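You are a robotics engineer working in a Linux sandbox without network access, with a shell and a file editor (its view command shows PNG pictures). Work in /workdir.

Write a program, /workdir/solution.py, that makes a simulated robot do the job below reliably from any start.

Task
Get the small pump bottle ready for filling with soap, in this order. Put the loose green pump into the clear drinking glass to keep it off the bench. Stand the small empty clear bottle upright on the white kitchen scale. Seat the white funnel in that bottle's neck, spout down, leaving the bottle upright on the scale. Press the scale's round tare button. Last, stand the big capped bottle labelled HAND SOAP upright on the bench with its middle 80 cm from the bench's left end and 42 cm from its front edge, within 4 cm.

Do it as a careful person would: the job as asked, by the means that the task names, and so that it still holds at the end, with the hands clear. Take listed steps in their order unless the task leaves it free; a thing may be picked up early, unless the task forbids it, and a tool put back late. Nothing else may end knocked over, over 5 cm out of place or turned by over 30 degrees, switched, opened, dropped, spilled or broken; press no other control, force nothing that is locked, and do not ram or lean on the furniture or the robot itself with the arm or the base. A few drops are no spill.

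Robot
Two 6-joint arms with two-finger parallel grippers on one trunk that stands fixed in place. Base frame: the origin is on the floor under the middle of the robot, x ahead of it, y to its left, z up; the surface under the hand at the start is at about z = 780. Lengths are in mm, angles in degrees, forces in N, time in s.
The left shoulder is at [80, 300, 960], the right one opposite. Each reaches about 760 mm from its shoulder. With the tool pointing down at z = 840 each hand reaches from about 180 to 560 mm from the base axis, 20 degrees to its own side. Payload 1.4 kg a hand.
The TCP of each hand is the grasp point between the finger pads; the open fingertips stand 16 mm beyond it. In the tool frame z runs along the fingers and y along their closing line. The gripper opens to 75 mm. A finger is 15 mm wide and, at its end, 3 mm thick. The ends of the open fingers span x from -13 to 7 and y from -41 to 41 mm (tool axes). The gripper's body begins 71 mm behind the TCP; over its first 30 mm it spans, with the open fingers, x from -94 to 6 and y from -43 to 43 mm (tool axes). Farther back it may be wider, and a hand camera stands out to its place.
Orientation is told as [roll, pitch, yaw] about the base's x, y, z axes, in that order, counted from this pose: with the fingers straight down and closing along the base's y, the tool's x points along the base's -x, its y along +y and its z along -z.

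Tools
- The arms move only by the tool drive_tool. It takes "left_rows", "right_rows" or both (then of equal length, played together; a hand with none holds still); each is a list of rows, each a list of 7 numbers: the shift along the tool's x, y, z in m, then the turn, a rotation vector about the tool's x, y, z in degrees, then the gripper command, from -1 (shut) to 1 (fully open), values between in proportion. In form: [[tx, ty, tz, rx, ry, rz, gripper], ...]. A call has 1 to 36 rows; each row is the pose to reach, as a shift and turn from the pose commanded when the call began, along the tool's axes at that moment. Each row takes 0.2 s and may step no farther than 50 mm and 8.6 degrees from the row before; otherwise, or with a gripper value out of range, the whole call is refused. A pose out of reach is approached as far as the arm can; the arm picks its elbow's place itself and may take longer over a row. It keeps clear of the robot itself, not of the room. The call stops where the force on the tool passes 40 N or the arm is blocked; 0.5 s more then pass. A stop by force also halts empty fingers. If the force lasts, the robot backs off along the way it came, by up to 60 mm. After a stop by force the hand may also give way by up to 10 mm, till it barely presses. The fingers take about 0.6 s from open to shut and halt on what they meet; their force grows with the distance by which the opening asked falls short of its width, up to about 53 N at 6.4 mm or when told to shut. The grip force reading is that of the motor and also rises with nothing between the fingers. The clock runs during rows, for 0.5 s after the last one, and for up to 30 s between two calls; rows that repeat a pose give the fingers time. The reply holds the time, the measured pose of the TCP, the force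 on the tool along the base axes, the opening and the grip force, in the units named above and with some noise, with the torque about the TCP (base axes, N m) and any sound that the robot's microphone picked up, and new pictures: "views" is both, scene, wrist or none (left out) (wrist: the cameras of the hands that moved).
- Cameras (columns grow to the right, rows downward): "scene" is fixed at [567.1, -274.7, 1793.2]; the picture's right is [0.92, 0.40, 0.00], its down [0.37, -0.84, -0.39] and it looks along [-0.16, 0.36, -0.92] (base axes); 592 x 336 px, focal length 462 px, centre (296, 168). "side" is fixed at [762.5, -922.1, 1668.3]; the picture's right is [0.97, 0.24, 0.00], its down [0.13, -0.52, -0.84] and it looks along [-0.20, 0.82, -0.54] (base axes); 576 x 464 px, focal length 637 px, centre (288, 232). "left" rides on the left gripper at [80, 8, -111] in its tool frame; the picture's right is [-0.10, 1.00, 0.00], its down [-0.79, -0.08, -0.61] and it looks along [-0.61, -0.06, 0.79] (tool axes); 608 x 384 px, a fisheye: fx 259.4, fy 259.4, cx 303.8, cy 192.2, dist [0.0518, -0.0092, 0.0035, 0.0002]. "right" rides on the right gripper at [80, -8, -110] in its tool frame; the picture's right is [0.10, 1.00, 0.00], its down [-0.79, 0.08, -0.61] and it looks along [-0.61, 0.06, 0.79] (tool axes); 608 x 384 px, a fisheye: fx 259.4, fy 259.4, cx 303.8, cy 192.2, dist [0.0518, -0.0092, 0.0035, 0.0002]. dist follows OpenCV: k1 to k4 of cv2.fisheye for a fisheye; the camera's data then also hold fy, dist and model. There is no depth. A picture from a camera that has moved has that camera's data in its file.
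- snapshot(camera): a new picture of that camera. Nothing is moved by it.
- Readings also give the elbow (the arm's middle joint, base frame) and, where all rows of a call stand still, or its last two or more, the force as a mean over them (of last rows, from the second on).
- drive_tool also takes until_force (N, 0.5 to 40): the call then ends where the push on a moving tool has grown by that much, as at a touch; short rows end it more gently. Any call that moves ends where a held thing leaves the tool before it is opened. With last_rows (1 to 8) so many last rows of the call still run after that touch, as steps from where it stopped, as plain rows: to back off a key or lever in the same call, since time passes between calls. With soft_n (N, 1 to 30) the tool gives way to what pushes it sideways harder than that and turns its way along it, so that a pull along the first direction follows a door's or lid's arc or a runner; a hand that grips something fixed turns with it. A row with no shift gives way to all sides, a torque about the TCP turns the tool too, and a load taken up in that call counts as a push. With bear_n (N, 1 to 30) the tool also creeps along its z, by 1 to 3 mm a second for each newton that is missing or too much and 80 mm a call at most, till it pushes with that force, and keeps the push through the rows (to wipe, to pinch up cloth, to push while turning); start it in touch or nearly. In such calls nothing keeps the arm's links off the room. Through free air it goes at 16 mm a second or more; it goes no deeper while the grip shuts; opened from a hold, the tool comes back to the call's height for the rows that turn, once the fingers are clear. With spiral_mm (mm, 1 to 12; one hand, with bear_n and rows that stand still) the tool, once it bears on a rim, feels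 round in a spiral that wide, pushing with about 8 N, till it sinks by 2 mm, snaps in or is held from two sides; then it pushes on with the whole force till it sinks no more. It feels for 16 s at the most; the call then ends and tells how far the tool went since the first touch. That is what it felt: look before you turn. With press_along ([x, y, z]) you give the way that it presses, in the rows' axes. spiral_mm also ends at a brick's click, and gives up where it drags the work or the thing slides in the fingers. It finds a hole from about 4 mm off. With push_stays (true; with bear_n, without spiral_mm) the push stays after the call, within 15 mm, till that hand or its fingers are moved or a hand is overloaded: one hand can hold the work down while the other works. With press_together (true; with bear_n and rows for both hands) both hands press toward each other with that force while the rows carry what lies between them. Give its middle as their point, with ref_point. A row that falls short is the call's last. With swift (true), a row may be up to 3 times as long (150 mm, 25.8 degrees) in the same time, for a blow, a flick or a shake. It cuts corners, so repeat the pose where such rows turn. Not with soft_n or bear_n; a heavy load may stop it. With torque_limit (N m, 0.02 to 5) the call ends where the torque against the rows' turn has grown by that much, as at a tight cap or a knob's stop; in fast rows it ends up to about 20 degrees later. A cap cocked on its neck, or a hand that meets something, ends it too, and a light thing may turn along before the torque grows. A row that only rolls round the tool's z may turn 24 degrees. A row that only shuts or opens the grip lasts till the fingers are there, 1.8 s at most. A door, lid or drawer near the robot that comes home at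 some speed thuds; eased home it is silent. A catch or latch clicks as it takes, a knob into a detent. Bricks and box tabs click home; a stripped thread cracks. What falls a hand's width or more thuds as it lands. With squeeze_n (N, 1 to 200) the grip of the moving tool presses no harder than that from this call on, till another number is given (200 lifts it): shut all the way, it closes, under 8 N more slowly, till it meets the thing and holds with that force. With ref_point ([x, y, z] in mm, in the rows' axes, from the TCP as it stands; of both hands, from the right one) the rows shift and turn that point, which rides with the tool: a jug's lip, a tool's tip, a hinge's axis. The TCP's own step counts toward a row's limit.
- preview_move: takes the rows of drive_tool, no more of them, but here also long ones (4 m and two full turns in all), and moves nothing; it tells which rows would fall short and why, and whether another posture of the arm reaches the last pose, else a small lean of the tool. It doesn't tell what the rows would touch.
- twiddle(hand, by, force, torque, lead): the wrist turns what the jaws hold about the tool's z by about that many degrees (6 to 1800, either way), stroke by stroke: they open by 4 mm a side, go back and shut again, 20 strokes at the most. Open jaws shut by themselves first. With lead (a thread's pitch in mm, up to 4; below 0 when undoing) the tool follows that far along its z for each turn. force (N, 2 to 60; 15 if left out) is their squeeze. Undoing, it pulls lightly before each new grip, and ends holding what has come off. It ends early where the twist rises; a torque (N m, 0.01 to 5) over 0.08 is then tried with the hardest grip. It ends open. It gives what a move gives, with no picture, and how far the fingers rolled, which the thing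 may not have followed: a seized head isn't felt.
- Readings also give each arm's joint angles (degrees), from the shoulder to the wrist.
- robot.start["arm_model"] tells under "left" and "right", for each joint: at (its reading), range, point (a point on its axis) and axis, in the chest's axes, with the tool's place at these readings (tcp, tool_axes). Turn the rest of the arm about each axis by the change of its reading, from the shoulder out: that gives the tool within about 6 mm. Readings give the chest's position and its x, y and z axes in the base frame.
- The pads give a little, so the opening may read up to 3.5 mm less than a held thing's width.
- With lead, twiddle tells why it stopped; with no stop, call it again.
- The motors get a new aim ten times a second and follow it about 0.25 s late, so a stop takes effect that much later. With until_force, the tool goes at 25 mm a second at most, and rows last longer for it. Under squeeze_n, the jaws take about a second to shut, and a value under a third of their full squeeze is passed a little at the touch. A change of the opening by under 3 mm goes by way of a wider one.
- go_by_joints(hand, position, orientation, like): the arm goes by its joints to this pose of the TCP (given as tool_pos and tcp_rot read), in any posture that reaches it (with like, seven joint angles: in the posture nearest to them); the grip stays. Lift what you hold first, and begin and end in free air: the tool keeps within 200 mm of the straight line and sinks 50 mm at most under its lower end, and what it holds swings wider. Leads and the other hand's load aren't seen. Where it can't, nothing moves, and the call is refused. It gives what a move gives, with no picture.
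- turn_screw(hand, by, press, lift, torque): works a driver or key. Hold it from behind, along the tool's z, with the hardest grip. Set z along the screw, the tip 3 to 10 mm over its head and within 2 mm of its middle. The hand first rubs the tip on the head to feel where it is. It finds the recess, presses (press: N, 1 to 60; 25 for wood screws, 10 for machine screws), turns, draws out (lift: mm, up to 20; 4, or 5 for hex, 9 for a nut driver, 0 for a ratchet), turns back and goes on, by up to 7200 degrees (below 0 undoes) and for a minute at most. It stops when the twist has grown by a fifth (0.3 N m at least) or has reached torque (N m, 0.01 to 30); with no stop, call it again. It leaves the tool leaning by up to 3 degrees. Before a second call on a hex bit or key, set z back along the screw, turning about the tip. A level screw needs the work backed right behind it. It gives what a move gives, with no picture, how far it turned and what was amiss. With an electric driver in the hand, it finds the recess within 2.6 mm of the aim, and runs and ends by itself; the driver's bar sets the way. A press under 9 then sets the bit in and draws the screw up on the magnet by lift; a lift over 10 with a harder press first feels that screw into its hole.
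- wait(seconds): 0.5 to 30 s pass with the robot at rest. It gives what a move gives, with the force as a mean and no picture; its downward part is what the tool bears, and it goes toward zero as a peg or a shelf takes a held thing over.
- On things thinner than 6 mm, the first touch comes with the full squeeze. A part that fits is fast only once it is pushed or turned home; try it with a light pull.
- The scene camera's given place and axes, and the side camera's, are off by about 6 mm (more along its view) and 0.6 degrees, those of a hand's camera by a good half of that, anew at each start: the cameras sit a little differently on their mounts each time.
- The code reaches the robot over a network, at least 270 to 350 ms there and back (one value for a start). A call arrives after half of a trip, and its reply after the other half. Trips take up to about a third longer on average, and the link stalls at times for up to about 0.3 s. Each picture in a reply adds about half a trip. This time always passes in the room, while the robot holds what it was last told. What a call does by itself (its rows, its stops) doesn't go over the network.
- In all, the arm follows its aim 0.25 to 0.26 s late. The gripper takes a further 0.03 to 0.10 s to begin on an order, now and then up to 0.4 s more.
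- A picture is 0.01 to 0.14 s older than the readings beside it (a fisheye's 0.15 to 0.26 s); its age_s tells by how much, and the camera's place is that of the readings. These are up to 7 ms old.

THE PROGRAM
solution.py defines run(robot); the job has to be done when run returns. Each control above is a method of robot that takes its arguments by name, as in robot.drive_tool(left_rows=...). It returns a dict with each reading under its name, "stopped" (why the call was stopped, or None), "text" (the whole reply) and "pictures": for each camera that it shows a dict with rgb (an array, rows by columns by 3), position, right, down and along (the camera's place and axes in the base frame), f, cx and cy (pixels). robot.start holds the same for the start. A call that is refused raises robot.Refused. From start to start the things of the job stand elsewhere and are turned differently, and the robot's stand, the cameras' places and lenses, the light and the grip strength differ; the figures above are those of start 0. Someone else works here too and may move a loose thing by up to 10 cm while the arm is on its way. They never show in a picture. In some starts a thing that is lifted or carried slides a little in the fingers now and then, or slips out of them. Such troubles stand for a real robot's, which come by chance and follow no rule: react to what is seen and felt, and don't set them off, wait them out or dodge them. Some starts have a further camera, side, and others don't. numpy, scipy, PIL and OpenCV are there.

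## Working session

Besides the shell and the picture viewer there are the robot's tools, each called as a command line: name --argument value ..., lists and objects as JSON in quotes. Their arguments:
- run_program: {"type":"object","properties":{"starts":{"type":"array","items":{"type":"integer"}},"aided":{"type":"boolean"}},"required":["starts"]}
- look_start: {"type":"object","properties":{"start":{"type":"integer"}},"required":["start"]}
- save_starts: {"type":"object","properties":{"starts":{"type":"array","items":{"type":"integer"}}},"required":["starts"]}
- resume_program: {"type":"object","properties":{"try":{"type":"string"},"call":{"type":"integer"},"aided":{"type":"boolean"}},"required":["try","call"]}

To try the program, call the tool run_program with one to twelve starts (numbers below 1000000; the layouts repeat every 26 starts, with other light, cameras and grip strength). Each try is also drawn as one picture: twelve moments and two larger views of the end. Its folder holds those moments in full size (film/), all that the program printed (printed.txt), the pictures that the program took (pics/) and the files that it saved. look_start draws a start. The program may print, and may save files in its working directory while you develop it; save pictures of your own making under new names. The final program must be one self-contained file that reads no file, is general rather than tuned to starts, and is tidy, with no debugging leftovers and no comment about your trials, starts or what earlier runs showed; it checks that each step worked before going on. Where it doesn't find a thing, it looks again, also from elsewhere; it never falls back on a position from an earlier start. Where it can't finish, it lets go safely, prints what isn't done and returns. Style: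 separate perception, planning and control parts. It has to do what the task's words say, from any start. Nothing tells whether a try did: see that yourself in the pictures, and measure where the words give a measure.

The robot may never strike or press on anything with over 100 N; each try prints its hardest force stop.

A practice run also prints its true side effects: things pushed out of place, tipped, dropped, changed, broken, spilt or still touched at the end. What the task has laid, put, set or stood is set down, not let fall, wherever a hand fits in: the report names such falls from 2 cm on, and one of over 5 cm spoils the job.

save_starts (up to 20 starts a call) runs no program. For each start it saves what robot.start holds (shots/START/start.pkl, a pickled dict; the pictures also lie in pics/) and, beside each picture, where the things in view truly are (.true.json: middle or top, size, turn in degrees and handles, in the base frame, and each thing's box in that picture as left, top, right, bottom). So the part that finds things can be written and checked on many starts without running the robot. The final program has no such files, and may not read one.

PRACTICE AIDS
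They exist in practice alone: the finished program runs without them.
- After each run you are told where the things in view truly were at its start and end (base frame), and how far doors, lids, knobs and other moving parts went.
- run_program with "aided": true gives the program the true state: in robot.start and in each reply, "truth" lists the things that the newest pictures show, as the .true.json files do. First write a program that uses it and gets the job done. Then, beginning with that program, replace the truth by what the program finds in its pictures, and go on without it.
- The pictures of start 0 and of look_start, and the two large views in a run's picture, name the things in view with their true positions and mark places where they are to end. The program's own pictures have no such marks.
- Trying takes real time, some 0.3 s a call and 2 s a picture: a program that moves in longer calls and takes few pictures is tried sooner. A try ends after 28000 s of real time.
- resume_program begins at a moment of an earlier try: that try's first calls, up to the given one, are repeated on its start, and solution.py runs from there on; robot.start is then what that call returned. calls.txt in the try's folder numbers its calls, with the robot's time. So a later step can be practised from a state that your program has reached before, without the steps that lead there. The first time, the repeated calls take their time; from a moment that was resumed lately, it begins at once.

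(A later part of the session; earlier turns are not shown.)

```bash
cd /workdir; sed -n 1900,2368p solution.py
```

```text
        world = self.world
        abreast = place(inverse(world.pose("front")), world.chains["left"].base)[1]
        pictures = (self.view(world.position("front", (100, abreast + further, 0)), 450, 0, ["left"])
                    for further in (350, 550, 150, 750))
        for picture in filter(None, itertools.chain(pictures, [self.overview])):
            self.tracker.observe(picture)
            for score, pose in Finder(world, picture).find_end()[:1]:
                if score > 0.5:
                    world.rest("end", pose, 30)
                    self.tracker.observe(picture, ["end"], near=True)
                    return
        raise Trouble("the bench's left end was not found")

    def align(self, hand):
        """Learns how an arm truly stands from what its camera sees of the known things."""
        world = self.world
        landmarks = [name for name in ("scale", "pump", "front") if name in world.things]
        weights = [2 if name == "scale" else 1 for name in landmarks]
        middle = np.average([world.position(name) for name in landmarks], axis=0, weights=weights)
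        for distance, swing in ((400, 0), (450, 30), (350, -30), (500, 0)):
            if picture := self.view(middle, distance, swing, [hand]):
                before = copy.deepcopy(world.belief)
                support = self.tracker.observe(picture)
                if sum(value for value in support.values() if value > 0.5) > 1.8:
                    return support
                world.belief = before
        raise Trouble(f"the {hand} hand's camera does not show the things")

    # ---- keeping track

    def lose(self, name):
        """Notes that a thing is no longer where it was known to be, but may be anywhere around."""
        if name in self.world.things:
            self.lost[name] = self.world.pose(name)
            self.world.clutter.mark(self.world.middle(name), 140, BENCH_HEIGHT + BOTTLE_TOP)
            del self.world.things[name]

    def take_overview(self):
        """Notes how well each thing shows in the overview, and what else stands on the bench."""
        self.usual_support = self.tracker.observe(self.overview, near=True)
        self.last_seen_in |= {name: self.overview for name, support in self.usual_support.items() if support > 0.35}
        finder = Finder(self.world, self.overview)
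        finder.rule_out(self.world.things)
        finder.map_clutter()

    def review(self):
        """Looks over the bench with the arms out of the way, and finds again what has moved."""
        self.pilot.park(*HANDS)
        self.overview = self.picture("scene")
        support = self.tracker.observe(self.overview)
        for name in LOOKS:
            if support.get(name, 1) < 0.7 * self.usual_support.get(name, 0.6):
                self.lose(name)
        self.take_overview()
        for name in sorted(LOOKS, key=lambda name: name not in BASES.values()):
            if name in self.lost:
                self.locate(name, place(self.lost[name], SHAPES[name].middle()), 300)
                del self.lost[name]
                self.take_overview()

    def sources(self, name, near):
        """Pictures to seek a thing in, each taken only once the ones before have not helped.

        The first comes with an earlier picture, so that the search keeps to what has changed.
        """
        if name in self.last_seen_in:
            yield self.overview, self.last_seen_in[name]
        yield self.overview, None
        for camera in self.fixed_cameras[1:]:
            self.pilot.park(*HANDS)
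            yield self.picture(camera), None
        for offset, swing in ((0 * X, 0), (130 * Y, 40), (-130 * Y, -40), (130 * X, 0), (-130 * X, 0)):
            if picture := self.view(near + offset, 350, swing):
                self.tracker.observe(picture)
                yield picture, None

    def guesses(self, name, picture, looks, near, within, earlier=None):
        """The poses, with their scores, that a picture suggests for a thing; a lying one also end for end."""
        finder = Finder(self.world, self.tracker.unexplained(picture, name), earlier)
        finder.rule_out(set(self.world.things) - {"scale", name})
        found = finder.find(name, looks, near, within)[:5]
        for score, pose in found[:3]:
            if lean(pose) > 20:
                middle = place(pose, SHAPES[name].middle())
                found.append((0.9 * score, shift(middle) @ turn(180 * Z) @ shift(-middle) @ pose))
        return found

    def locate(self, name, near, within):
        """Finds a thing afresh: each guess from one picture is checked in others, from close by."""
        world, viewed = self.world, []
        world.things.pop(name, None)
        near, seats = world.grounded(near), [(0.1, seat) for seat in self.planner.seats(name)]
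        for source, earlier in self.sources(name, near):
            guesses = self.guesses(name, source, LOOKS[name], near, within, earlier)
            if name in self.lost:
                guesses.insert(1, (0.1, self.lost[name]))
            for _, pose in guesses[:4]:
                point = place(pose, SHAPES[name].middle())
                repeats = sum(length(point - other) < 40 for other in viewed)
                viewed.append(point)
                if repeats < 3 and self.inspect(name, guesses + seats, point, (0, 45, -45)[repeats]):
                    return
        raise Trouble(f"the {name} was not found")

    def inspect(self, name, guesses, point, swing):
        """Takes the guess around a point that a hand's picture bears out best, if that is convincing.

        A guess that is only just convincing has to show from another side as well.
        """
        world, tracker = self.world, self.tracker
        if not (picture := self.view(point, 280, swing)):
            return False
        tracker.observe(picture)
        picture = tracker.unexplained(picture, name)
        trials = [(*tracker.try_out(picture, name, pose, 6), score) for score, pose in guesses
                  if length(place(pose, SHAPES[name].middle()) - point) < 120]
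        support, pose, _ = max(trials, key=lambda trial: trial[0] + 0.3 * trial[2])
        margin = support - self.convincing(name)
        if margin > 0:
            world.rest(name, pose, 6)
            tracker.observe(picture, [name], near=True)
        if 0 < margin < 0.12 and (picture := self.view(point, 280, swing - 50 if swing > 0 else swing + 50)):
            if tracker.observe(picture).get(name, 1) < tracker.SEEN - 0.05:
                del world.things[name]
        return name in world.things

    def expect(self, cameras, *names):
        """Looks, expecting these things where they are thought to be; tells how well each thing in view is seen."""
        held = self.world.held(cameras[0])
        if held:
            self.world.doubt(held, [1.5, 0.3, 1.5, 1.5, 2, 1.5])
        sights, glimpses = {}, {}
        for picture in [self.picture(camera) for camera in cameras]:
            for name, support in self.tracker.keep_up(picture).items():
                glimpses[name] = max(support, glimpses.get(name, 0))
                if self.tracker.shown[name] > 0.3 and name in LOOKS:
                    sights.setdefault(name, {})[picture] = support
        if held in sights:
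            self.seek_in_hand(held, list(sights[held]))
        supports = {name: max(sight.values()) for name, sight in sights.items()}
        for name in filter(sights.get, names):
            picture = max(sights[name], key=sights[name].get)
            doubtful = glimpses[name] < self.SURE or supports[name] < self.LOST
            if doubtful and self.seek_nearby(name, supports[name], picture) < self.LOST:
                self.lose(name)
                raise Trouble(f"the {name} is not where it was")
        return supports

    def watch(self, hand, name):
        """Looks at a thing on the way to it; if another one does not show, that is once a reason to stop."""
        for other, support in self.expect([hand], name).items():
            if other != name and support < self.LOST and (name, other) not in self.missed:
                self.missed.add((name, other))
                raise Trouble(f"the {other} may have moved")

    def seek_in_hand(self, name, pictures):
        """Follows a held thing if it has clearly slid in the fingers: more of its outline must then lie on edges."""
        world = self.world
        share, count = self.tracker.on_edges(pictures, name)
        for (slide, swing), order in itertools.product(((5, 5), (10, 12)), itertools.permutations(pictures)):
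            before = copy.deepcopy(world.belief)
            world.doubt(name, [slide, 0.5, slide, swing / 2, swing, swing / 2])
            for picture in order:
                self.tracker.observe(picture, [name])
            new_share, new_count = self.tracker.on_edges(pictures, name)
            if new_share > share + 0.1 and new_count > 1.1 * count:
                share, count = new_share, new_count
            else:
                world.belief = before

    def seek_nearby(self, name, support, picture):
        """Follows a resting thing if it clearly shows somewhere close by; tells how well it is seen."""
        world, pose = self.world, self.world.pose(name)
        looks = [look for look in LOOKS[name] if abs(lean(look.rest) - lean(pose)) < 15]
        picture = self.tracker.unexplained(picture, name)
        for _, guess in self.guesses(name, picture, looks, world.middle(name), 100)[:3]:
            better, pose = self.tracker.try_out(picture, name, guess, 6)
            if better > max(support + 0.2, self.SURE):
                world.rest(name, pose, 10)
                support = self.tracker.observe(picture, [name], near=True).get(name, 0)
        return support


class Handler:
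    """Picks things up, sets them down and presses the button, checking each by sight and by feel."""

    SQUEEZE = {"pump": 30, "bottle": 15, "funnel": 12, "soap": 200}
    WEIGHTS = {"pump": 0.15, "bottle": 0.1, "funnel": 0.1, "soap": 4.5}
    LIFT = 24.0

    def __init__(self, world, planner, pilot, scout):
        self.world, self.planner, self.pilot, self.scout = world, planner, pilot, scout
        self.missed_necks = 0

    def bring(self, name):
        """Takes a thing to where it belongs or, if it lies awkwardly, to a better place to take it from."""
        grasp, aside = self.planner.grasp(name), None
        if not grasp:
            grasp, aside = self.planner.relay(name) or (None, None)
        if grasp:
            self.pick(name, grasp)
            self.put_down(name, grasp.hand, aside)
        else:
            self.tow(name)

    def tow(self, name):
        """Draws a thing nearer that no hand can take where it lies."""
        pinch = self.planner.pinch(name)
        if not pinch:
            self.scout.lose(name)
            raise Trouble(f"no hand can take the {name} where it is")
        hand, arm = pinch.hand, self.pilot.arms[pinch.hand]
        self.approach(name, pinch, TOW_OPENING)
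        self.scout.lose(name)
        try:
            arm.grip(0, self.SQUEEZE[name])
            self.pilot.move(hand, self.planner.towed(hand, self.world.tool(hand)), 8)
        finally:
            arm.grip(TOW_OPENING)
            self.pilot.move(hand, backed(self.world.tool(hand), HOVER / 2))

    def approach(self, name, grasp, opening):
        """Brings the open fingers round a thing in steps, each aimed by a new look."""
        world, hand = self.world, grasp.hand
        self.pilot.arms[hand].opening = opening
        distances = [120, HOVER, 35, 0]
        if self.planner.strain(hand, [backed(grasp.tool, distances[0])], opening, name) > 4:
            del distances[0]
        self.pilot.go(hand, backed(grasp.tool, distances[0]))
        for distance in distances[1:] + [0]:
            world.doubt(name, [1, 1, 0, 0, 0, 1])
            self.scout.watch(hand, name)
            tool = backed(self.planner.adjusted(name, grasp), distance)
            if length(place(tool, distance * Z) - grasp.tool[:3, 3]) > 20:
                raise Trouble(f"the {name} has moved")
            if length((tool - world.tool(hand))[:3, 3] * (1, 1, 0.5)) > 2:
                self.pilot.move(hand, tool, within=np.inf if distance > 50 else 2.5 if distance else 1.5)
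        if length((tool - world.tool(hand))[:3, 3]) > 9:
            raise Trouble(f"the fingers did not get to the {name}")

    def pick(self, name, grasp):
        """Takes a thing between the fingers; the opening that is left shows whether they have it rightly."""
        world, hand, arm = self.world, grasp.hand, self.pilot.arms[grasp.hand]
        self.approach(name, grasp, OPENINGS[name])
        arm.grip(0, self.SQUEEZE[name])
        if not grasp.hold.widths[0] < world.opening[hand] < grasp.hold.widths[1]:
            arm.grip(OPENINGS[name])
            self.pilot.move(hand, backed(world.tool(hand), HOVER))
            self.scout.lose(name)
            raise Trouble(f"the fingers did not close well on the {name}")
        tool = world.tool(hand)
        off_centre = place(inverse(tool), self.planner.adjusted(name, grasp)[:3, 3])[1]
        world.put(name, shift(-off_centre * tool[:3, 1]) @ world.pose(name), [1, 1, 1, 2, 1, 2], hand)
        self.scout.usual_support.pop(name, None)
        self.check_hold([hand])

    def is_heavy(self, name):
        return self.WEIGHTS[name] > 1

    def has_slipped(self, hand):
        return self.world.opening[hand] < 5 or "left the tool" in self.pilot.arms[hand].reply["text"]

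    def check_hold(self, cameras, *others):
        """Feels and looks whether the first camera's hand still holds its thing, and how."""
        if self.has_slipped(cameras[0]):
            raise Trouble(f"the {self.world.held(cameras[0])} is not in the fingers")
        return self.scout.expect(cameras, *others)

    def put_down(self, name, hand, aside=None):
        """Lifts the held thing and sets it down where it belongs, or at a rest aside."""
        world, planner, lift = self.world, self.planner, self.LIFT
        heavy = self.is_heavy(name)
        for slant_allowed in (4, 5, 6, 7, 8, 10):
            if lift > 0 and not heavy:
                self.pilot.move(hand, raised(world.tool(hand), lift), load=self.WEIGHTS[name])
                self.check_hold([hand])
            self.pilot.park(OTHER[hand])
            plan = aside or planner.release(name, hand, world.grip(name))
            if not plan:
                raise Trouble(f"the {name} cannot be set down as it is held")
            descent = Descent(planner, name, plan.thing, for_good=not aside)
            if (self.heave if heavy else self.lower)(hand, descent, slant_allowed):
                return self.let_go(hand, [] if aside else planner.seats(name))
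            lift = descent.top - descent.miss()[2]
        raise Trouble(f"the {name} could not be brought to its place")

    def heave(self, hand, descent, slant_allowed):
        """Takes a heavy thing to its rest without a halt; tells whether it is seen to be there."""
        stage = descent.stages[-1]
        self.pilot.heave(hand, descent.tool(stage.height), descent.top, self.WEIGHTS[descent.name])
        self.check_hold([hand])
        miss = descent.miss()
        return length(miss[:2]) < stage.allowed and miss[2] < 3 + slant_allowed and descent.slant() < slant_allowed

    def lower(self, hand, descent, slant_allowed):
        """Carries the held thing over its rest and lowers it in stages; tells whether it got there."""
        cameras = [hand]
        if length(descent.miss()[:2]) > descent.stages[0].allowed or descent.slant() > slant_allowed:
            self.pilot.go(hand, descent.tool(descent.top))
        in_view = self.check_hold(cameras)
        if "bottle" in descent.bases or not set(descent.bases) <= set(in_view):
            foot = self.world.position(descent.name, SHAPES[descent.name].foot())
            cameras.append(self.scout.second_camera(hand, foot, (0, 40, -40)[self.missed_necks % 3]))
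        if "bottle" in descent.bases:
            self.check_hold(cameras, "bottle")
            self.scout.tracker.reconsider_bottle()
        if descent.bases:
            self.check_hold(cameras, *descent.bases)
        return descent.slant() < slant_allowed and all(self.reach(cameras, descent, stage) for stage in descent.stages)

    def reach(self, cameras, descent, stage):
        """Brings the held thing to a stage of its descent; tells whether it is seen to be there."""
        hand, first, last = cameras[0], stage is descent.stages[0], stage is descent.stages[-1]
        if stage.in_neck:
            return self.enter_neck(cameras, descent, stage)
        for repeat in range(4):
            if last:
                self.pilot.move(hand, descent.tool(stage.height - 3 * repeat), 4, load=0)
            elif repeat or not first:
                self.pilot.move(hand, descent.tool(stage.height), 6, stage.allowed if stage.allowed < 3 else np.inf)
            if repeat or not first:
                self.check_hold(cameras, *descent.bases)
            miss = descent.miss()
            if length(miss[:2]) < stage.allowed + repeat / 3 and (miss[2] < 7 or not last):
                return True
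            if length(miss[:2]) > stage.allowed + (20 if first else 6):
                break
        return False

    def enter_neck(self, cameras, descent, stage):
        """Dips the funnel's spout into the bottle's neck; tells whether it is seen to have gone in."""
        self.pilot.dip(cameras[0], descent.miss()[2] - stage.height)
        self.check_hold(cameras, "bottle")
        if length(descent.miss()[:2]) < stage.allowed and descent.miss()[2] < FUNNEL_DEPTH - 3:
            return True
        self.missed_necks += 1
        self.scout.tracker.distrust_bottle()
        return False

    def let_go(self, hand, seats):
        """Opens the fingers and draws them back; the thing settles into the nearest of the seats, if any."""
        world, name = self.world, self.world.held(hand)
        pose = world.pose(name)
        self.pilot.arms[hand].grip(OPENINGS[name])
        if seats:
            pose = min(seats, key=lambda seat: length(as_six(inverse(pose) @ seat)))
        elif lean(pose) < 20:
            pose[:3, 3] = world.grounded(pose[:3, 3])
        world.rest(name, pose, 4)
        self.scout.expect([hand])
        self.pilot.move(hand, backed(world.tool(hand), HOVER))
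        world.doubt(name, [2, 2, 0, 0, 0, 2])
        self.scout.expect([hand])

    def tare(self):
        """Presses the tare button, a little harder at a time, till it clicks, and then home."""
        plan = self.planner.press()
        if not plan:
            raise Trouble("no hand can get at the tare button")
        world, hand, arm = self.world, plan.hand, self.pilot.arms[plan.hand]
        button = world.position("scale", BUTTON)
        arm.opening = 0
        self.pilot.go(hand, raised(plan.tool, 50))
        for height in (20, 7):
            self.scout.expect([hand], "scale")
            drift = world.position("scale", BUTTON) - button
            if length(drift) > 20:
                raise Trouble("the scale has moved")
            tool = shift(drift) @ plan.tool
            self.pilot.move(hand, raised(tool, height), within=1.5)
        for force in np.arange(0, 5, 0.8):
            self.pilot.move(hand, raised(tool, -3), 3, load=-force)
            if clicked := "click" in arm.reply["text"]:
                with contextlib.suppress(Trouble):
                    self.pilot.move(hand, raised(tool, -3), 3, load=-force - 1.6)
                break
        self.pilot.move(hand, world.tool(hand), 3, load=0)
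        self.pilot.move(hand, raised(tool, 50))
        if not clicked:
            raise Trouble("the tare button did not click")

    def recover(self, hand):
        """Frees a hand after trouble: what it still holds is set down, and it rises clear."""
        world, arm = self.world, self.pilot.arms[hand]
        if (name := world.held(hand)) and not self.is_heavy(name) and not self.has_slipped(hand):
            with contextlib.suppress(Trouble):
                if aside := self.planner.aside(name, hand, world.grip(name)):
                    self.pilot.rise(hand)
                    self.put_down(name, hand, aside)
        if name := world.held(hand):
            room = self.planner.room_below(hand)
            self.scout.lose(name)
            if not self.has_slipped(hand):
                with contextlib.suppress(Trouble):
                    self.pilot.move(hand, raised(world.tool(hand), -room), 5, load=0)
            arm.grip(OPENINGS[name] if world.opening[hand] > 3 else 0)
        if not self.planner.is_parked(hand):
            arm.load = 0.0
            self.pilot.rise(hand)


class Job:
    """Takes the steps in their order, each till it is seen to hold."""

    STEPS = {"pump": "put the pump into the glass", "bottle": "stand the clear bottle on the scale",
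             "funnel": "seat the funnel in the bottle", "tare": "press the tare button",
             "soap": "stand the soap bottle at its place"}
    ATTEMPTS = 9

    def __init__(self, robot):
        self.world = World(robot.start)
        self.planner = Planner(self.world)
        self.pilot = Pilot(robot, self.world, self.planner)
        self.scout = Scout(robot, self.world, self.planner, self.pilot)
        self.handler = Handler(self.world, self.planner, self.pilot, self.scout)
        self.taken = set()

    def holds(self, step):
        """Whether a step was taken and its result is still there."""
        if step not in self.taken or step == "tare":
            return step in self.taken
        if not {step, BASES.get(step, step)} <= set(self.world.things):
            return False
        pose = self.world.pose(step)
        off = place(pose, -60 * Z * (step == "pump")) - self.planner.goal(step)
        sideways, (low, high), slant = {"pump": (30, (25, 75), 60), "bottle": (45, (-6, 6), 10),
                                        "funnel": (12, (-12, 12), 22), "soap": (26, (-6, 6), 10)}[step]
        return length(off[:2]) < sideways and low < off[2] < high and lean(pose) < slant

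    def undone(self):
        return [step for step in self.STEPS if not self.holds(step)]

    def attempt(self, step):
        """Tries a step once. Going back to an earlier step makes the last two due again, to keep the order."""
        self.taken -= {"tare", "soap"} if step != "soap" else {"soap"}
        self.pilot.park(*HANDS)
        if step == "tare":
            self.handler.tare()
        else:
            self.handler.bring(step)
        self.taken.add(step)

    def guarded(self, action, *arguments):
        """Does something; after trouble of any kind it frees the hands. Tells whether all went well."""
        try:
            action(*arguments)
        except Exception as trouble:
            print(f"{type(trouble).__name__}: {trouble}")
            for hand in HANDS:
                with contextlib.suppress(Trouble):
                    self.handler.recover(hand)
            return False
        return True

    def run(self):
        """Works on the first step that does not hold, and looks over the bench after each attempt."""
        attempts = dict.fromkeys(self.STEPS, 0)
        informed = self.guarded(self.scout.clear_view) and any(self.guarded(self.scout.survey) for _ in range(2))
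        while informed and (steps := self.undone()) and attempts[steps[0]] < self.ATTEMPTS:
            attempts[steps[0]] += 1
            self.guarded(self.attempt, steps[0])
            informed = any(self.guarded(self.scout.review) for _ in range(2))
        self.guarded(self.pilot.park, *HANDS)
        for step in self.undone():
            print("Not done:", self.STEPS[step])


def run(robot):
    Job(robot).run()
```

run_program --starts '[200,201,202,203,204,205,206,207,208,209,210,211]' --aided false

```text
start 200: the program ran to its end; ended at 314 s after 137 calls; force stops 0; side effects: none; picture: runs/036_start200/film.png
truly, at the start (base frame, mm): green pump middle [420.0, -185.0, 794.0], turned 0.0 degrees; tumbler middle [300.0, -113.0, 826.0], turned 75.0 degrees; clear bottle middle [544.0, -66.0, 844.0], turned -174.0 degrees; kitchen scale pan top [498.0, 80.0, 798.0], turned -90.0 degrees; small funnel middle [581.0, -211.0, 816.0], turned 133.0 degrees; kitchen scale tare button middle [394.0, 25.0, 799.0], slid to -0.0 (shut 0.0, open 2.0); soap refill bottle middle [698.0, -61.0, 868.0], turned -76.0 degrees; bench top [730.0, -200.0, 780.0], turned -90.0 degrees; green pump head middle [415.0, -270.0, 792.0], slid to -0.0 (shut 0.0, open 11.0); kitchen scale middle [480.0, 80.0, 789.0], turned -90.0 degrees; face cloth middle [651.0, 399.0, 783.0], its own corners [[488.0, 549.0, 783.0], [501.0, 247.0, 783.0], [805.0, 255.0, 783.0], [791.0, 557.0, 783.0]], 100% lying open; mug middle [570.0, -540.0, 827.0], turned -115.0 degrees; refill bottle cap middle [698.0, -61.0, 950.0], turned -76.0 degrees; mug middle [550.0, -690.0, 827.0], turned -75.0 degrees
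truly, at the end (base frame, mm): green pump middle [304.0, -107.0, 844.0], turned 122.0 degrees; tumbler middle [300.0, -113.0, 826.0], turned 75.0 degrees; clear bottle middle [497.0, 82.0, 862.0], turned -164.0 degrees; kitchen scale pan top [498.0, 80.0, 798.0], turned -90.0 degrees; small funnel middle [497.0, 82.0, 930.0], turned 165.0 degrees; kitchen scale tare button middle [394.0, 25.0, 799.0], slid to -0.0 (shut 0.0, open 2.0); soap refill bottle middle [643.0, -196.0, 868.0], turned -87.0 degrees; bench top [730.0, -200.0, 780.0], turned -90.0 degrees
truly, parts that move: kitchen scale tare button slides from 0 (shut) to 2 (open) mm: -0 at the start, -0 to 2 on the way, -0 at the end; green pump head slides from 0 (shut) to 11 (open) mm: -0 at the start, -0 to -0 on the way, -0 at the end

start 201: the program ran to its end; ended at 315 s after 135 calls; force stops 0; side effects: none; picture: runs/036_start201/film.png
truly, at the start (base frame, mm): green pump middle [470.0, -85.0, 794.0], turned 0.0 degrees; tumbler middle [465.0, 38.0, 826.0], turned 98.0 degrees; clear bottle middle [600.0, 3.0, 844.0], turned 78.0 degrees; kitchen scale pan top [548.0, 180.0, 798.0], turned -90.0 degrees; small funnel middle [558.0, -233.0, 816.0], turned 13.0 degrees; kitchen scale tare button middle [444.0, 125.0, 799.0], slid to -0.0 (shut 0.0, open 2.0); soap refill bottle middle [740.0, 10.0, 868.0], turned -69.0 degrees; bench top [780.0, -100.0, 780.0], turned -90.0 degrees; green pump head middle [465.0, -170.0, 792.0], slid to -0.0 (shut 0.0, open 11.0); kitchen scale middle [530.0, 180.0, 789.0], turned -90.0 degrees; mug middle [620.0, -440.0, 827.0], turned -115.0 degrees; mug middle [600.0, -590.0, 827.0], turned -75.0 degrees; face cloth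 middle [701.0, 499.0, 783.0], its own corners [[538.0, 649.0, 783.0], [551.0, 347.0, 783.0], [855.0, 355.0, 783.0], [841.0, 657.0, 783.0]], 100% lying open
truly, at the end (base frame, mm): green pump middle [472.0, 39.0, 844.0], turned 67.0 degrees; tumbler middle [465.0, 38.0, 826.0], turned 98.0 degrees; clear bottle middle [550.0, 179.0, 862.0], turned 123.0 degrees; kitchen scale pan top [548.0, 180.0, 798.0], turned -90.0 degrees; small funnel middle [550.0, 179.0, 930.0], turned 46.0 degrees; kitchen scale tare button middle [444.0, 125.0, 799.0], slid to -0.0 (shut 0.0, open 2.0); soap refill bottle middle [695.0, -94.0, 868.0], turned -77.0 degrees; bench top [780.0, -100.0, 780.0], turned -90.0 degrees
truly, parts that move: kitchen scale tare button slides from 0 (shut) to 2 (open) mm: -0 at the start, -0 to 2 on the way, -0 at the end; green pump head slides from 0 (shut) to 11 (open) mm: -0 at the start, -0 to -0 on the way, -0 at the end

start 202: the program ran to its end; ended at 322 s after 135 calls; force stops 0; side effects: none; picture: runs/036_start202/film.png
truly, at the start (base frame, mm): green pump middle [520.0, -185.0, 794.0], turned 0.0 degrees; tumbler middle [411.0, -175.0, 826.0], turned -1.0 degrees; clear bottle middle [637.0, -79.0, 844.0], turned -76.0 degrees; kitchen scale pan top [598.0, 80.0, 798.0], turned -90.0 degrees; small funnel middle [614.0, -197.0, 816.0], turned 120.0 degrees; kitchen scale tare button middle [494.0, 25.0, 799.0], slid to -0.0 (shut 0.0, open 2.0); soap refill bottle middle [794.0, -78.0, 868.0], turned 62.0 degrees; bench top [830.0, -200.0, 780.0], turned -90.0 degrees; green pump head middle [515.0, -270.0, 792.0], slid to -0.0 (shut 0.0, open 11.0); kitchen scale middle [580.0, 80.0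, 789.0], turned -90.0 degrees; mug middle [670.0, -540.0, 827.0], turned -115.0 degrees; face cloth middle [751.0, 399.0, 783.0], its own corners [[588.0, 549.0, 783.0], [601.0, 247.0, 783.0], [905.0, 255.0, 783.0], [891.0, 557.0, 783.0]], 100% lying open
truly, at the end (base frame, mm): green pump middle [417.0, -172.0, 844.0], turned 13.0 degrees; tumbler middle [411.0, -175.0, 826.0], turned -1.0 degrees; clear bottle middle [598.0, 80.0, 862.0], turned -32.0 degrees; kitchen scale pan top [598.0, 80.0, 798.0], turned -90.0 degrees; small funnel middle [598.0, 80.0, 930.0], turned 114.0 degrees; kitchen scale tare button middle [494.0, 25.0, 799.0], slid to -0.0 (shut 0.0, open 2.0); soap refill bottle middle [739.0, -189.0, 868.0], turned 58.0 degrees; bench top [830.0, -200.0, 780.0], turned -90.0 degrees
truly, parts that move: kitchen scale tare button slides from 0 (shut) to 2 (open) mm: -0 at the start, -0 to 2 on the way, -0 at the end; green pump head slides from 0 (shut) to 11 (open) mm: -0 at the start, -0 to -0 on the way, -0 at the end

start 203: the program ran to its end; ended at 314 s after 141 calls; force stops 0; side effects: none; picture: runs/036_start203/film.png
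truly, at the start (base frame, mm): green pump middle [463.0, 201.0, 794.0], turned 45.0 degrees; tumbler middle [293.0, 143.0, 826.0], turned 146.0 degrees; clear bottle middle [485.0, 385.0, 844.0], turned 37.0 degrees; kitchen scale pan top [331.0, 444.0, 798.0], turned -45.0 degrees; small funnel middle [564.0, 308.0, 816.0], turned 96.0 degrees; kitchen scale tare button middle [296.0, 332.0, 799.0], slid to -0.0 (shut 0.0, open 2.0); soap refill bottle middle [598.0, 482.0, 868.0], turned 91.0 degrees; bench top [693.0, 410.0, 780.0], turned -45.0 degrees; kitchen scale middle [318.0, 431.0, 789.0], turned -45.0 degrees; green pump head middle [520.0, 138.0, 792.0], slid to -0.0 (shut 0.0, open 11.0); refill bottle cap middle [598.0, 482.0, 950.0], turned 91.0 degrees
truly, at the end (base frame, mm): green pump middle [292.0, 136.0, 844.0], turned -68.0 degrees; tumbler middle [293.0, 143.0, 826.0], turned 146.0 degrees; clear bottle middle [326.0, 441.0, 862.0], turned 61.0 degrees; kitchen scale pan top [331.0, 444.0, 798.0], turned -45.0 degrees; small funnel middle [326.0, 441.0, 930.0], turned 123.0 degrees; kitchen scale tare button middle [296.0, 332.0, 799.0], slid to -0.0 (shut 0.0, open 2.0); soap refill bottle middle [621.0, 354.0, 868.0], turned 79.0 degrees; bench top [693.0, 410.0, 780.0], turned -45.0 degrees; kitchen scale middle [318.0, 431.0, 789.0], turned -45.0 degrees; face cloth middle [213.0, 778.0, 783.0], its own corners [[-8.0, 768.0, 783.0], [215.0, 564.0, 783.0], [424.0, 785.0, 783.0], [201.0, 989.0, 783.0]], 100% lying open
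truly, parts that move: kitchen scale tare button slides from 0 (shut) to 2 (open) mm: -0 at the start, -0 to 2 on the way, -0 at the end; green pump head slides from 0 (shut) to 11 (open) mm: -0 at the start, -0 to -0 on the way, -0 at the end

start 204: the program ran to its end; ended at 338 s after 140 calls; force stops 0; side effects: none; picture: runs/036_start204/film.png
truly, at the start (base frame, mm): green pump middle [420.0, -85.0, 794.0], turned 0.0 degrees; tumbler middle [423.0, 36.0, 826.0], turned 174.0 degrees; clear bottle middle [539.0, 15.0, 844.0], turned -175.0 degrees; kitchen scale pan top [498.0, 180.0, 798.0], turned -90.0 degrees; small funnel middle [623.0, -211.0, 816.0], turned -107.0 degrees; kitchen scale tare button middle [394.0, 125.0, 799.0], slid to -0.0 (shut 0.0, open 2.0); soap refill bottle middle [690.0, 33.0, 868.0], turned -153.0 degrees; bench top [730.0, -100.0, 780.0], turned -90.0 degrees; green pump head middle [415.0, -170.0, 792.0], slid to -0.0 (shut 0.0, open 11.0); kitchen scale middle [480.0, 180.0, 789.0], turned -90.0 degrees; mug middle [570.0, -440.0, 827.0], turned -115.0 degrees; mug middle [550.0, -590.0, 827.0], turned -75.0 degrees; face cloth middle [651.0, 499.0, 783.0], its own corners [[488.0, 649.0, 783.0], [501.0, 347.0, 783.0], [805.0, 355.0, 783.0], [791.0, 657.0, 783.0]], 100% lying open; refill bottle cap middle [690.0, 33.0, 950.0], turned -153.0 degrees; teaspoon middle [760.0, -430.0, 787.0], turned -6.0 degrees
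truly, at the end (base frame, mm): green pump middle [428.0, 40.0, 844.0], turned 78.0 degrees; tumbler middle [423.0, 36.0, 826.0], turned 174.0 degrees; clear bottle middle [488.0, 184.0, 862.0], turned -175.0 degrees; kitchen scale pan top [498.0, 180.0, 798.0], turned -90.0 degrees; small funnel middle [488.0, 184.0, 930.0], turned -69.0 degrees; kitchen scale tare button middle [394.0, 125.0, 799.0], slid to -0.0 (shut 0.0, open 2.0); soap refill bottle middle [643.0, -92.0, 868.0], turned -161.0 degrees; bench top [730.0, -100.0, 780.0], turned -90.0 degrees
truly, parts that move: kitchen scale tare button slides from 0 (shut) to 2 (open) mm: -0 at the start, -0 to 2 on the way, -0 at the end; green pump head slides from 0 (shut) to 11 (open) mm: -0 at the start, -0 to -0 on the way, -0 at the end

start 205: the program ran to its end; ended at 299 s after 130 calls; force stops 0; side effects: none; picture: runs/036_start205/film.png
truly, at the start (base frame, mm): green pump middle [470.0, 65.0, 794.0], turned 0.0 degrees; tumbler middle [321.0, 157.0, 826.0], turned 142.0 degrees; clear bottle middle [597.0, 179.0, 844.0], turned -117.0 degrees; kitchen scale pan top [548.0, 330.0, 798.0], turned -90.0 degrees; small funnel middle [647.0, -41.0, 816.0], turned -50.0 degrees; kitchen scale tare button middle [444.0, 275.0, 799.0], slid to -0.0 (shut 0.0, open 2.0); soap refill bottle middle [765.0, 186.0, 868.0], turned -6.0 degrees; bench top [780.0, 50.0, 780.0], turned -90.0 degrees; kitchen scale middle [530.0, 330.0, 789.0], turned -90.0 degrees; mug middle [620.0, -290.0, 827.0], turned -115.0 degrees; mug middle [600.0, -440.0, 827.0], turned -75.0 degrees; green pump head middle [465.0, -20.0, 792.0], slid to -0.0 (shut 0.0, open 11.0); refill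 bottle cap middle [765.0, 186.0, 950.0], turned -6.0 degrees; night light middle [612.0, -616.0, 800.0], turned 110.0 degrees; teaspoon middle [810.0, -280.0, 787.0], turned -6.0 degrees
truly, at the end (base frame, mm): green pump middle [319.0, 149.0, 844.0], turned -3.0 degrees; tumbler middle [321.0, 157.0, 826.0], turned 142.0 degrees; clear bottle middle [549.0, 331.0, 862.0], turned -102.0 degrees; kitchen scale pan top [548.0, 330.0, 798.0], turned -90.0 degrees; small funnel middle [549.0, 331.0, 930.0], turned -16.0 degrees; kitchen scale tare button middle [444.0, 275.0, 799.0], slid to -0.0 (shut 0.0, open 2.0); soap refill bottle middle [694.0, 54.0, 868.0], turned -20.0 degrees; bench top [780.0, 50.0, 780.0], turned -90.0 degrees
truly, parts that move: kitchen scale tare button slides from 0 (shut) to 2 (open) mm: -0 at the start, -0 to 2 on the way, -0 at the end; green pump head slides from 0 (shut) to 11 (open) mm: -0 at the start, -0 to -0 on the way, -0 at the end

start 206: the program ran to its end; ended at 374 s after 158 calls; force stops 0; side effects: none; picture: runs/036_start206/film.png
truly, at the start (base frame, mm): green pump middle [470.0, -135.0, 794.0], turned 0.0 degrees; tumbler middle [390.0, -79.0, 826.0], turned -111.0 degrees; clear bottle middle [610.0, -40.0, 844.0], turned -45.0 degrees; kitchen scale pan top [548.0, 130.0, 798.0], turned -90.0 degrees; small funnel middle [614.0, -225.0, 816.0], turned 30.0 degrees; kitchen scale tare button middle [444.0, 75.0, 799.0], slid to -0.0 (shut 0.0, open 2.0); soap refill bottle middle [750.0, -49.0, 868.0], turned 70.0 degrees; bench top [780.0, -150.0, 780.0], turned -90.0 degrees; green pump head middle [465.0, -220.0, 792.0], slid to -0.0 (shut 0.0, open 11.0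); kitchen scale middle [530.0, 130.0, 789.0], turned -90.0 degrees; mug middle [620.0, -490.0, 827.0], turned -115.0 degrees; face cloth middle [701.0, 449.0, 783.0], its own corners [[538.0, 599.0, 783.0], [551.0, 297.0, 783.0], [855.0, 305.0, 783.0], [841.0, 607.0, 783.0]], 100% lying open; mug middle [600.0, -640.0, 827.0], turned -75.0 degrees; refill bottle cap middle [750.0, -49.0, 950.0], turned 70.0 degrees
truly, at the end (base frame, mm): green pump middle [397.0, -77.0, 844.0], turned 101.0 degrees; tumbler middle [390.0, -79.0, 826.0], turned -111.0 degrees; clear bottle middle [546.0, 132.0, 862.0], turned -31.0 degrees; kitchen scale pan top [548.0, 130.0, 798.0], turned -90.0 degrees; small funnel middle [546.0, 132.0, 930.0], turned 65.0 degrees; kitchen scale tare button middle [444.0, 75.0, 799.0], slid to -0.0 (shut 0.0, open 2.0); soap refill bottle middle [675.0, -146.0, 868.0], turned 68.0 degrees; bench top [780.0, -150.0, 780.0], turned -90.0 degrees
truly, parts that move: kitchen scale tare button slides from 0 (shut) to 2 (open) mm: -0 at the start, -0 to 2 on the way, -0 at the end; green pump head slides from 0 (shut) to 11 (open) mm: -0 at the start, -0 to -0 on the way, -0 at the end
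Trouble: stopped in row 27 (right hand): the held thing left the tool; the commanded pose is now the measured one

start 207: the program ran to its end; ended at 303 s after 133 calls; force stops 0; side effects: none; picture: runs/036_start207/film.png
truly, at the start (base frame, mm): green pump middle [428.0, 307.0, 794.0], turned 45.0 degrees; tumbler middle [331.0, 253.0, 826.0], turned -58.0 degrees; clear bottle middle [456.0, 465.0, 844.0], turned 64.0 degrees; kitchen scale pan top [296.0, 550.0, 798.0], turned -45.0 degrees; small funnel middle [635.0, 287.0, 816.0], turned 95.0 degrees; kitchen scale tare button middle [261.0, 438.0, 799.0], slid to -0.0 (shut 0.0, open 2.0); soap refill bottle middle [568.0, 573.0, 868.0], turned 111.0 degrees; bench top [658.0, 516.0, 780.0], turned -45.0 degrees; green pump head middle [485.0, 244.0, 792.0], slid to -0.0 (shut 0.0, open 11.0); kitchen scale middle [283.0, 537.0, 789.0], turned -45.0 degrees; refill bottle cap middle [568.0, 573.0, 950.0], turned 111.0 degrees; mug middle [785.0, 163.0, 827.0], turned -70.0 degrees
truly, at the end (base frame, mm): green pump middle [339.0, 254.0, 844.0], turned 88.0 degrees; tumbler middle [331.0, 253.0, 826.0], turned -58.0 degrees; clear bottle middle [299.0, 555.0, 862.0], turned 119.0 degrees; kitchen scale pan top [296.0, 550.0, 798.0], turned -45.0 degrees; small funnel middle [299.0, 555.0, 930.0], turned 144.0 degrees; kitchen scale tare button middle [261.0, 438.0, 799.0], slid to -0.0 (shut 0.0, open 2.0); soap refill bottle middle [588.0, 456.0, 868.0], turned 98.0 degrees; bench top [658.0, 516.0, 780.0], turned -45.0 degrees; kitchen scale middle [283.0, 537.0, 789.0], turned -45.0 degrees; green pump head middle [388.0, 282.0, 908.0], slid to -0.0 (shut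 0.0, open 11.0)
truly, parts that move: kitchen scale tare button slides from 0 (shut) to 2 (open) mm: -0 at the start, -0 to 2 on the way, -0 at the end; green pump head slides from 0 (shut) to 11 (open) mm: -0 at the start, -0 to -0 on the way, -0 at the end

start 208: the program ran to its end; ended at 297 s after 133 calls; force stops 0; side effects: none; picture: runs/036_start208/film.png
truly, at the start (base frame, mm): green pump middle [420.0, 15.0, 794.0], turned 0.0 degrees; tumbler middle [283.0, 107.0, 826.0], turned -18.0 degrees; clear bottle middle [546.0, 134.0, 844.0], turned 62.0 degrees; kitchen scale pan top [498.0, 280.0, 798.0], turned -90.0 degrees; small funnel middle [607.0, -4.0, 816.0], turned -61.0 degrees; kitchen scale tare button middle [394.0, 225.0, 799.0], slid to -0.0 (shut 0.0, open 2.0); soap refill bottle middle [701.0, 139.0, 868.0], turned -89.0 degrees; bench top [730.0, 0.0, 780.0], turned -90.0 degrees; kitchen scale middle [480.0, 280.0, 789.0], turned -90.0 degrees; mug middle [570.0, -340.0, 827.0], turned -115.0 degrees; mug middle [550.0, -490.0, 827.0], turned -75.0 degrees; green pump head middle [415.0, -70.0, 792.0], slid to -0.0 (shut 0.0, open 11.0); refill bottle cap middle [701.0, 139.0, 950.0], turned -89.0 degrees; teaspoon middle [760.0, -330.0, 787.0], turned -6.0 degrees; face cloth middle [651.0, 599.0, 783.0], its own corners [[488.0, 749.0, 783.0], [501.0, 447.0, 783.0], [805.0, 455.0, 783.0], [791.0, 757.0, 783.0]], 100% lying open; night light middle [562.0, -666.0, 800.0], turned 110.0 degrees
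truly, at the end (base frame, mm): green pump middle [282.0, 100.0, 844.0], turned -79.0 degrees; tumbler middle [283.0, 107.0, 826.0], turned -18.0 degrees; clear bottle middle [502.0, 281.0, 862.0], turned 79.0 degrees; kitchen scale pan top [498.0, 280.0, 798.0], turned -90.0 degrees; small funnel middle [502.0, 281.0, 930.0], turned -34.0 degrees; kitchen scale tare button middle [394.0, 225.0, 799.0], slid to -0.0 (shut 0.0, open 2.0); soap refill bottle middle [642.0, -2.0, 868.0], turned -103.0 degrees; bench top [730.0, 0.0, 780.0], turned -90.0 degrees
truly, parts that move: kitchen scale tare button slides from 0 (shut) to 2 (open) mm: -0 at the start, -0 to 2 on the way, -0 at the end; green pump head slides from 0 (shut) to 11 (open) mm: -0 at the start, -0 to -0 on the way, -0 at the end; kettle switch turns from 0 (shut) to 14 (open) degrees: 0 at the start, 0 to 0 on the way, 0 at the end

start 209: the program ran to its end; ended at 336 s after 141 calls; force stops 0; side effects: none; picture: runs/036_start209/film.png
truly, at the start (base frame, mm): green pump middle [520.0, -185.0, 794.0], turned 0.0 degrees; tumbler middle [398.0, -40.0, 826.0], turned 173.0 degrees; clear bottle middle [659.0, -69.0, 844.0], turned 59.0 degrees; kitchen scale pan top [598.0, 80.0, 798.0], turned -90.0 degrees; small funnel middle [756.0, -225.0, 816.0], turned -72.0 degrees; kitchen scale tare button middle [494.0, 25.0, 799.0], slid to -0.0 (shut 0.0, open 2.0); soap refill bottle middle [791.0, -68.0, 868.0], turned 119.0 degrees; bench top [830.0, -200.0, 780.0], turned -90.0 degrees; green pump head middle [515.0, -270.0, 792.0], slid to -0.0 (shut 0.0, open 11.0); kitchen scale middle [580.0, 80.0, 789.0], turned -90.0 degrees; mug middle [670.0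, -540.0, 827.0], turned -115.0 degrees; face cloth middle [751.0, 399.0, 783.0], its own corners [[588.0, 549.0, 783.0], [601.0, 247.0, 783.0], [905.0, 255.0, 783.0], [891.0, 557.0, 783.0]], 100% lying open
truly, at the end (base frame, mm): green pump middle [406.0, -40.0, 844.0], turned 89.0 degrees; tumbler middle [398.0, -40.0, 826.0], turned 173.0 degrees; clear bottle middle [600.0, 82.0, 862.0], turned 103.0 degrees; kitchen scale pan top [598.0, 80.0, 798.0], turned -90.0 degrees; small funnel middle [600.0, 82.0, 930.0], turned -12.0 degrees; kitchen scale tare button middle [494.0, 25.0, 799.0], slid to -0.0 (shut 0.0, open 2.0); soap refill bottle middle [741.0, -196.0, 868.0], turned 112.0 degrees; bench top [830.0, -200.0, 780.0], turned -90.0 degrees
truly, parts that move: kitchen scale tare button slides from 0 (shut) to 2 (open) mm: -0 at the start, -0 to 2 on the way, -0 at the end; green pump head slides from 0 (shut) to 11 (open) mm: -0 at the start, -0 to -0 on the way, -0 at the end

start 210: the program ran to its end; ended at 398 s after 166 calls; force stops 0; side effects: none; picture: runs/036_start210/film.png
truly, at the start (base frame, mm): green pump middle [420.0, 15.0, 794.0], turned 0.0 degrees; tumbler middle [303.0, 159.0, 826.0], turned -103.0 degrees; clear bottle middle [532.0, 119.0, 844.0], turned -146.0 degrees; kitchen scale pan top [498.0, 280.0, 798.0], turned -90.0 degrees; small funnel middle [618.0, -121.0, 816.0], turned -138.0 degrees; kitchen scale tare button middle [394.0, 225.0, 799.0], slid to -0.0 (shut 0.0, open 2.0); soap refill bottle middle [681.0, 105.0, 868.0], turned -118.0 degrees; bench top [730.0, 0.0, 780.0], turned -90.0 degrees; kitchen scale middle [480.0, 280.0, 789.0], turned -90.0 degrees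; mug middle [570.0, -340.0, 827.0], turned -115.0 degrees; mug middle [550.0, -490.0, 827.0], turned -75.0 degrees; green pump head middle [415.0, -70.0, 792.0], slid to -0.0 (shut 0.0, open 11.0); refill bottle cap middle [681.0, 105.0, 950.0], turned -118.0 degrees; teaspoon middle [760.0, -330.0, 787.0], turned -6.0 degrees; face cloth middle [651.0, 599.0, 783.0], its own corners [[488.0, 749.0, 783.0], [501.0, 447.0, 783.0], [805.0, 455.0, 783.0], [791.0, 757.0, 783.0]], 100% lying open; night light middle [562.0, -666.0, 800.0], turned 110.0 degrees
truly, at the end (base frame, mm): green pump middle [301.0, 152.0, 844.0], turned -14.0 degrees; tumbler middle [303.0, 159.0, 826.0], turned -103.0 degrees; clear bottle middle [493.0, 281.0, 862.0], turned -141.0 degrees; kitchen scale pan top [498.0, 280.0, 798.0], turned -90.0 degrees; small funnel middle [493.0, 281.0, 930.0], turned -105.0 degrees; kitchen scale tare button middle [394.0, 225.0, 799.0], slid to -0.0 (shut 0.0, open 2.0); soap refill bottle middle [621.0, 8.0, 868.0], turned -130.0 degrees; bench top [730.0, 0.0, 780.0], turned -90.0 degrees
truly, parts that move: kitchen scale tare button slides from 0 (shut) to 2 (open) mm: -0 at the start, -0 to 2 on the way, -0 at the end; green pump head slides from 0 (shut) to 11 (open) mm: -0 at the start, -0 to -0 on the way, -0 at the end; kettle switch turns from 0 (shut) to 14 (open) degrees: 0 at the start, 0 to 0 on the way, 0 at the end
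Trouble: stopped in row 22 (left hand): the held thing left the tool; the commanded pose is now the measured one

start 211: the program ran to its end; ended at 373 s after 154 calls; force stops 0; side effects: none; picture: runs/036_start211/film.png
truly, at the start (base frame, mm): green pump middle [470.0, -85.0, 794.0], turned 0.0 degrees; tumbler middle [340.0, 75.0, 826.0], turned 145.0 degrees; clear bottle middle [583.0, 17.0, 844.0], turned 38.0 degrees; kitchen scale pan top [548.0, 180.0, 798.0], turned -90.0 degrees; small funnel middle [581.0, -218.0, 816.0], turned 18.0 degrees; kitchen scale tare button middle [444.0, 125.0, 799.0], slid to -0.0 (shut 0.0, open 2.0); soap refill bottle middle [731.0, 14.0, 868.0], turned 58.0 degrees; bench top [780.0, -100.0, 780.0], turned -90.0 degrees; green pump head middle [465.0, -170.0, 792.0], slid to -0.0 (shut 0.0, open 11.0); kitchen scale middle [530.0, 180.0, 789.0], turned -90.0 degrees; mug middle [620.0, -440.0, 827.0], turned -115.0 degrees; mug middle [600.0, -590.0, 827.0], turned -75.0 degrees; face cloth middle [701.0, 499.0, 783.0], its own corners [[538.0, 649.0, 783.0], [551.0, 347.0, 783.0], [855.0, 355.0, 783.0], [841.0, 657.0, 783.0]], 100% lying open; refill bottle cap middle [731.0, 14.0, 950.0], turned 58.0 degrees
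truly, at the end (base frame, mm): green pump middle [350.0, 76.0, 844.0], turned 115.0 degrees; tumbler middle [340.0, 75.0, 826.0], turned 145.0 degrees; clear bottle middle [552.0, 179.0, 862.0], turned 90.0 degrees; kitchen scale pan top [548.0, 180.0, 798.0], turned -90.0 degrees; small funnel middle [552.0, 179.0, 930.0], turned 64.0 degrees; kitchen scale tare button middle [444.0, 125.0, 799.0], slid to -0.0 (shut 0.0, open 2.0); soap refill bottle middle [689.0, -99.0, 868.0], turned 50.0 degrees; bench top [780.0, -100.0, 780.0], turned -90.0 degrees
truly, parts that move: kitchen scale tare button slides from 0 (shut) to 2 (open) mm: -0 at the start, -0 to 2 on the way, -0 at the end; green pump head slides from 0 (shut) to 11 (open) mm: -0 at the start, -0 to -0 on the way, -0 at the end
Trouble: the pump may have moved
Trouble: the scale may have moved
```

```bash
cd /workdir; md5sum solution.py; ls runs | grep ^036; ls runs/036_start206 runs/036_start206/film
python - <<'E'
import numpy as np
d={200:((643,-196),(730,-200),0),201:((695,-94),(780,-100),0),202:((739,-189),(830,-200),0),203:((621,354),(693,410),45),204:((643,-92),(730,-100),0),205:((694,54),(780,50),0),206:((675,-146),(780,-150),0),207:((588,456),(658,516),45),208:((642,-2),(730,0),0),209:((741,-196),(830,-200),0),210:((621,8),(730,0),0),211:((689,-99),(780,-100),0)}
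for k,(s,b,a) in d.items():
    g=np.array(b)-90*np.array([np.cos(np.radians(a)),np.sin(np.radians(a))])
    print(k, round(float(np.linalg.norm(np.array(s)-g)),1))
E
for s in 206 210 211; do echo == $s; cat runs/036_start$s/printed.txt; grep -n -i "left the tool\|thud\|click\|stopped" runs/036_start$s/calls.txt | cut -c1-260; done; head -5 runs/036_start206/calls.txt | cut -c1-250
```

```text
30d15a07a9f744e131e85ca24224a34f  solution.py
036_start200
036_start201
036_start202
036_start203
036_start204
036_start205
036_start206
036_start207
036_start208
036_start209
036_start210
036_start211
runs/036_start206:
calls.txt
film
film.png
pics
printed.txt
solution.py

runs/036_start206/film:
00_0s.png
01_26s.png
02_44s.png
03_83s.png
04_107s.png
05_132s.png
06_158s.png
07_189s.png
08_235s.png
09_278s.png
10_333s.png
11_374s.png
200 5.0
201 7.8
202 11.0
203 11.3
204 8.5
205 5.7
206 15.5
207 7.3
208 2.8
209 4.1
210 20.6
211 1.4
== 206
Trouble: stopped in row 27 (right hand): the held thing left the tool; the commanded pose is now the measured one
== 210
Trouble: stopped in row 22 (left hand): the held thing left the tool; the commanded pose is now the measured one
== 211
Trouble: the pump may have moved
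Trouble: the scale may have moved
1 5.0 s drive_tool
2 9.9 s drive_tool
3 10.3 s snapshot
4 19.1 s drive_tool
5 19.6 s snapshot
```

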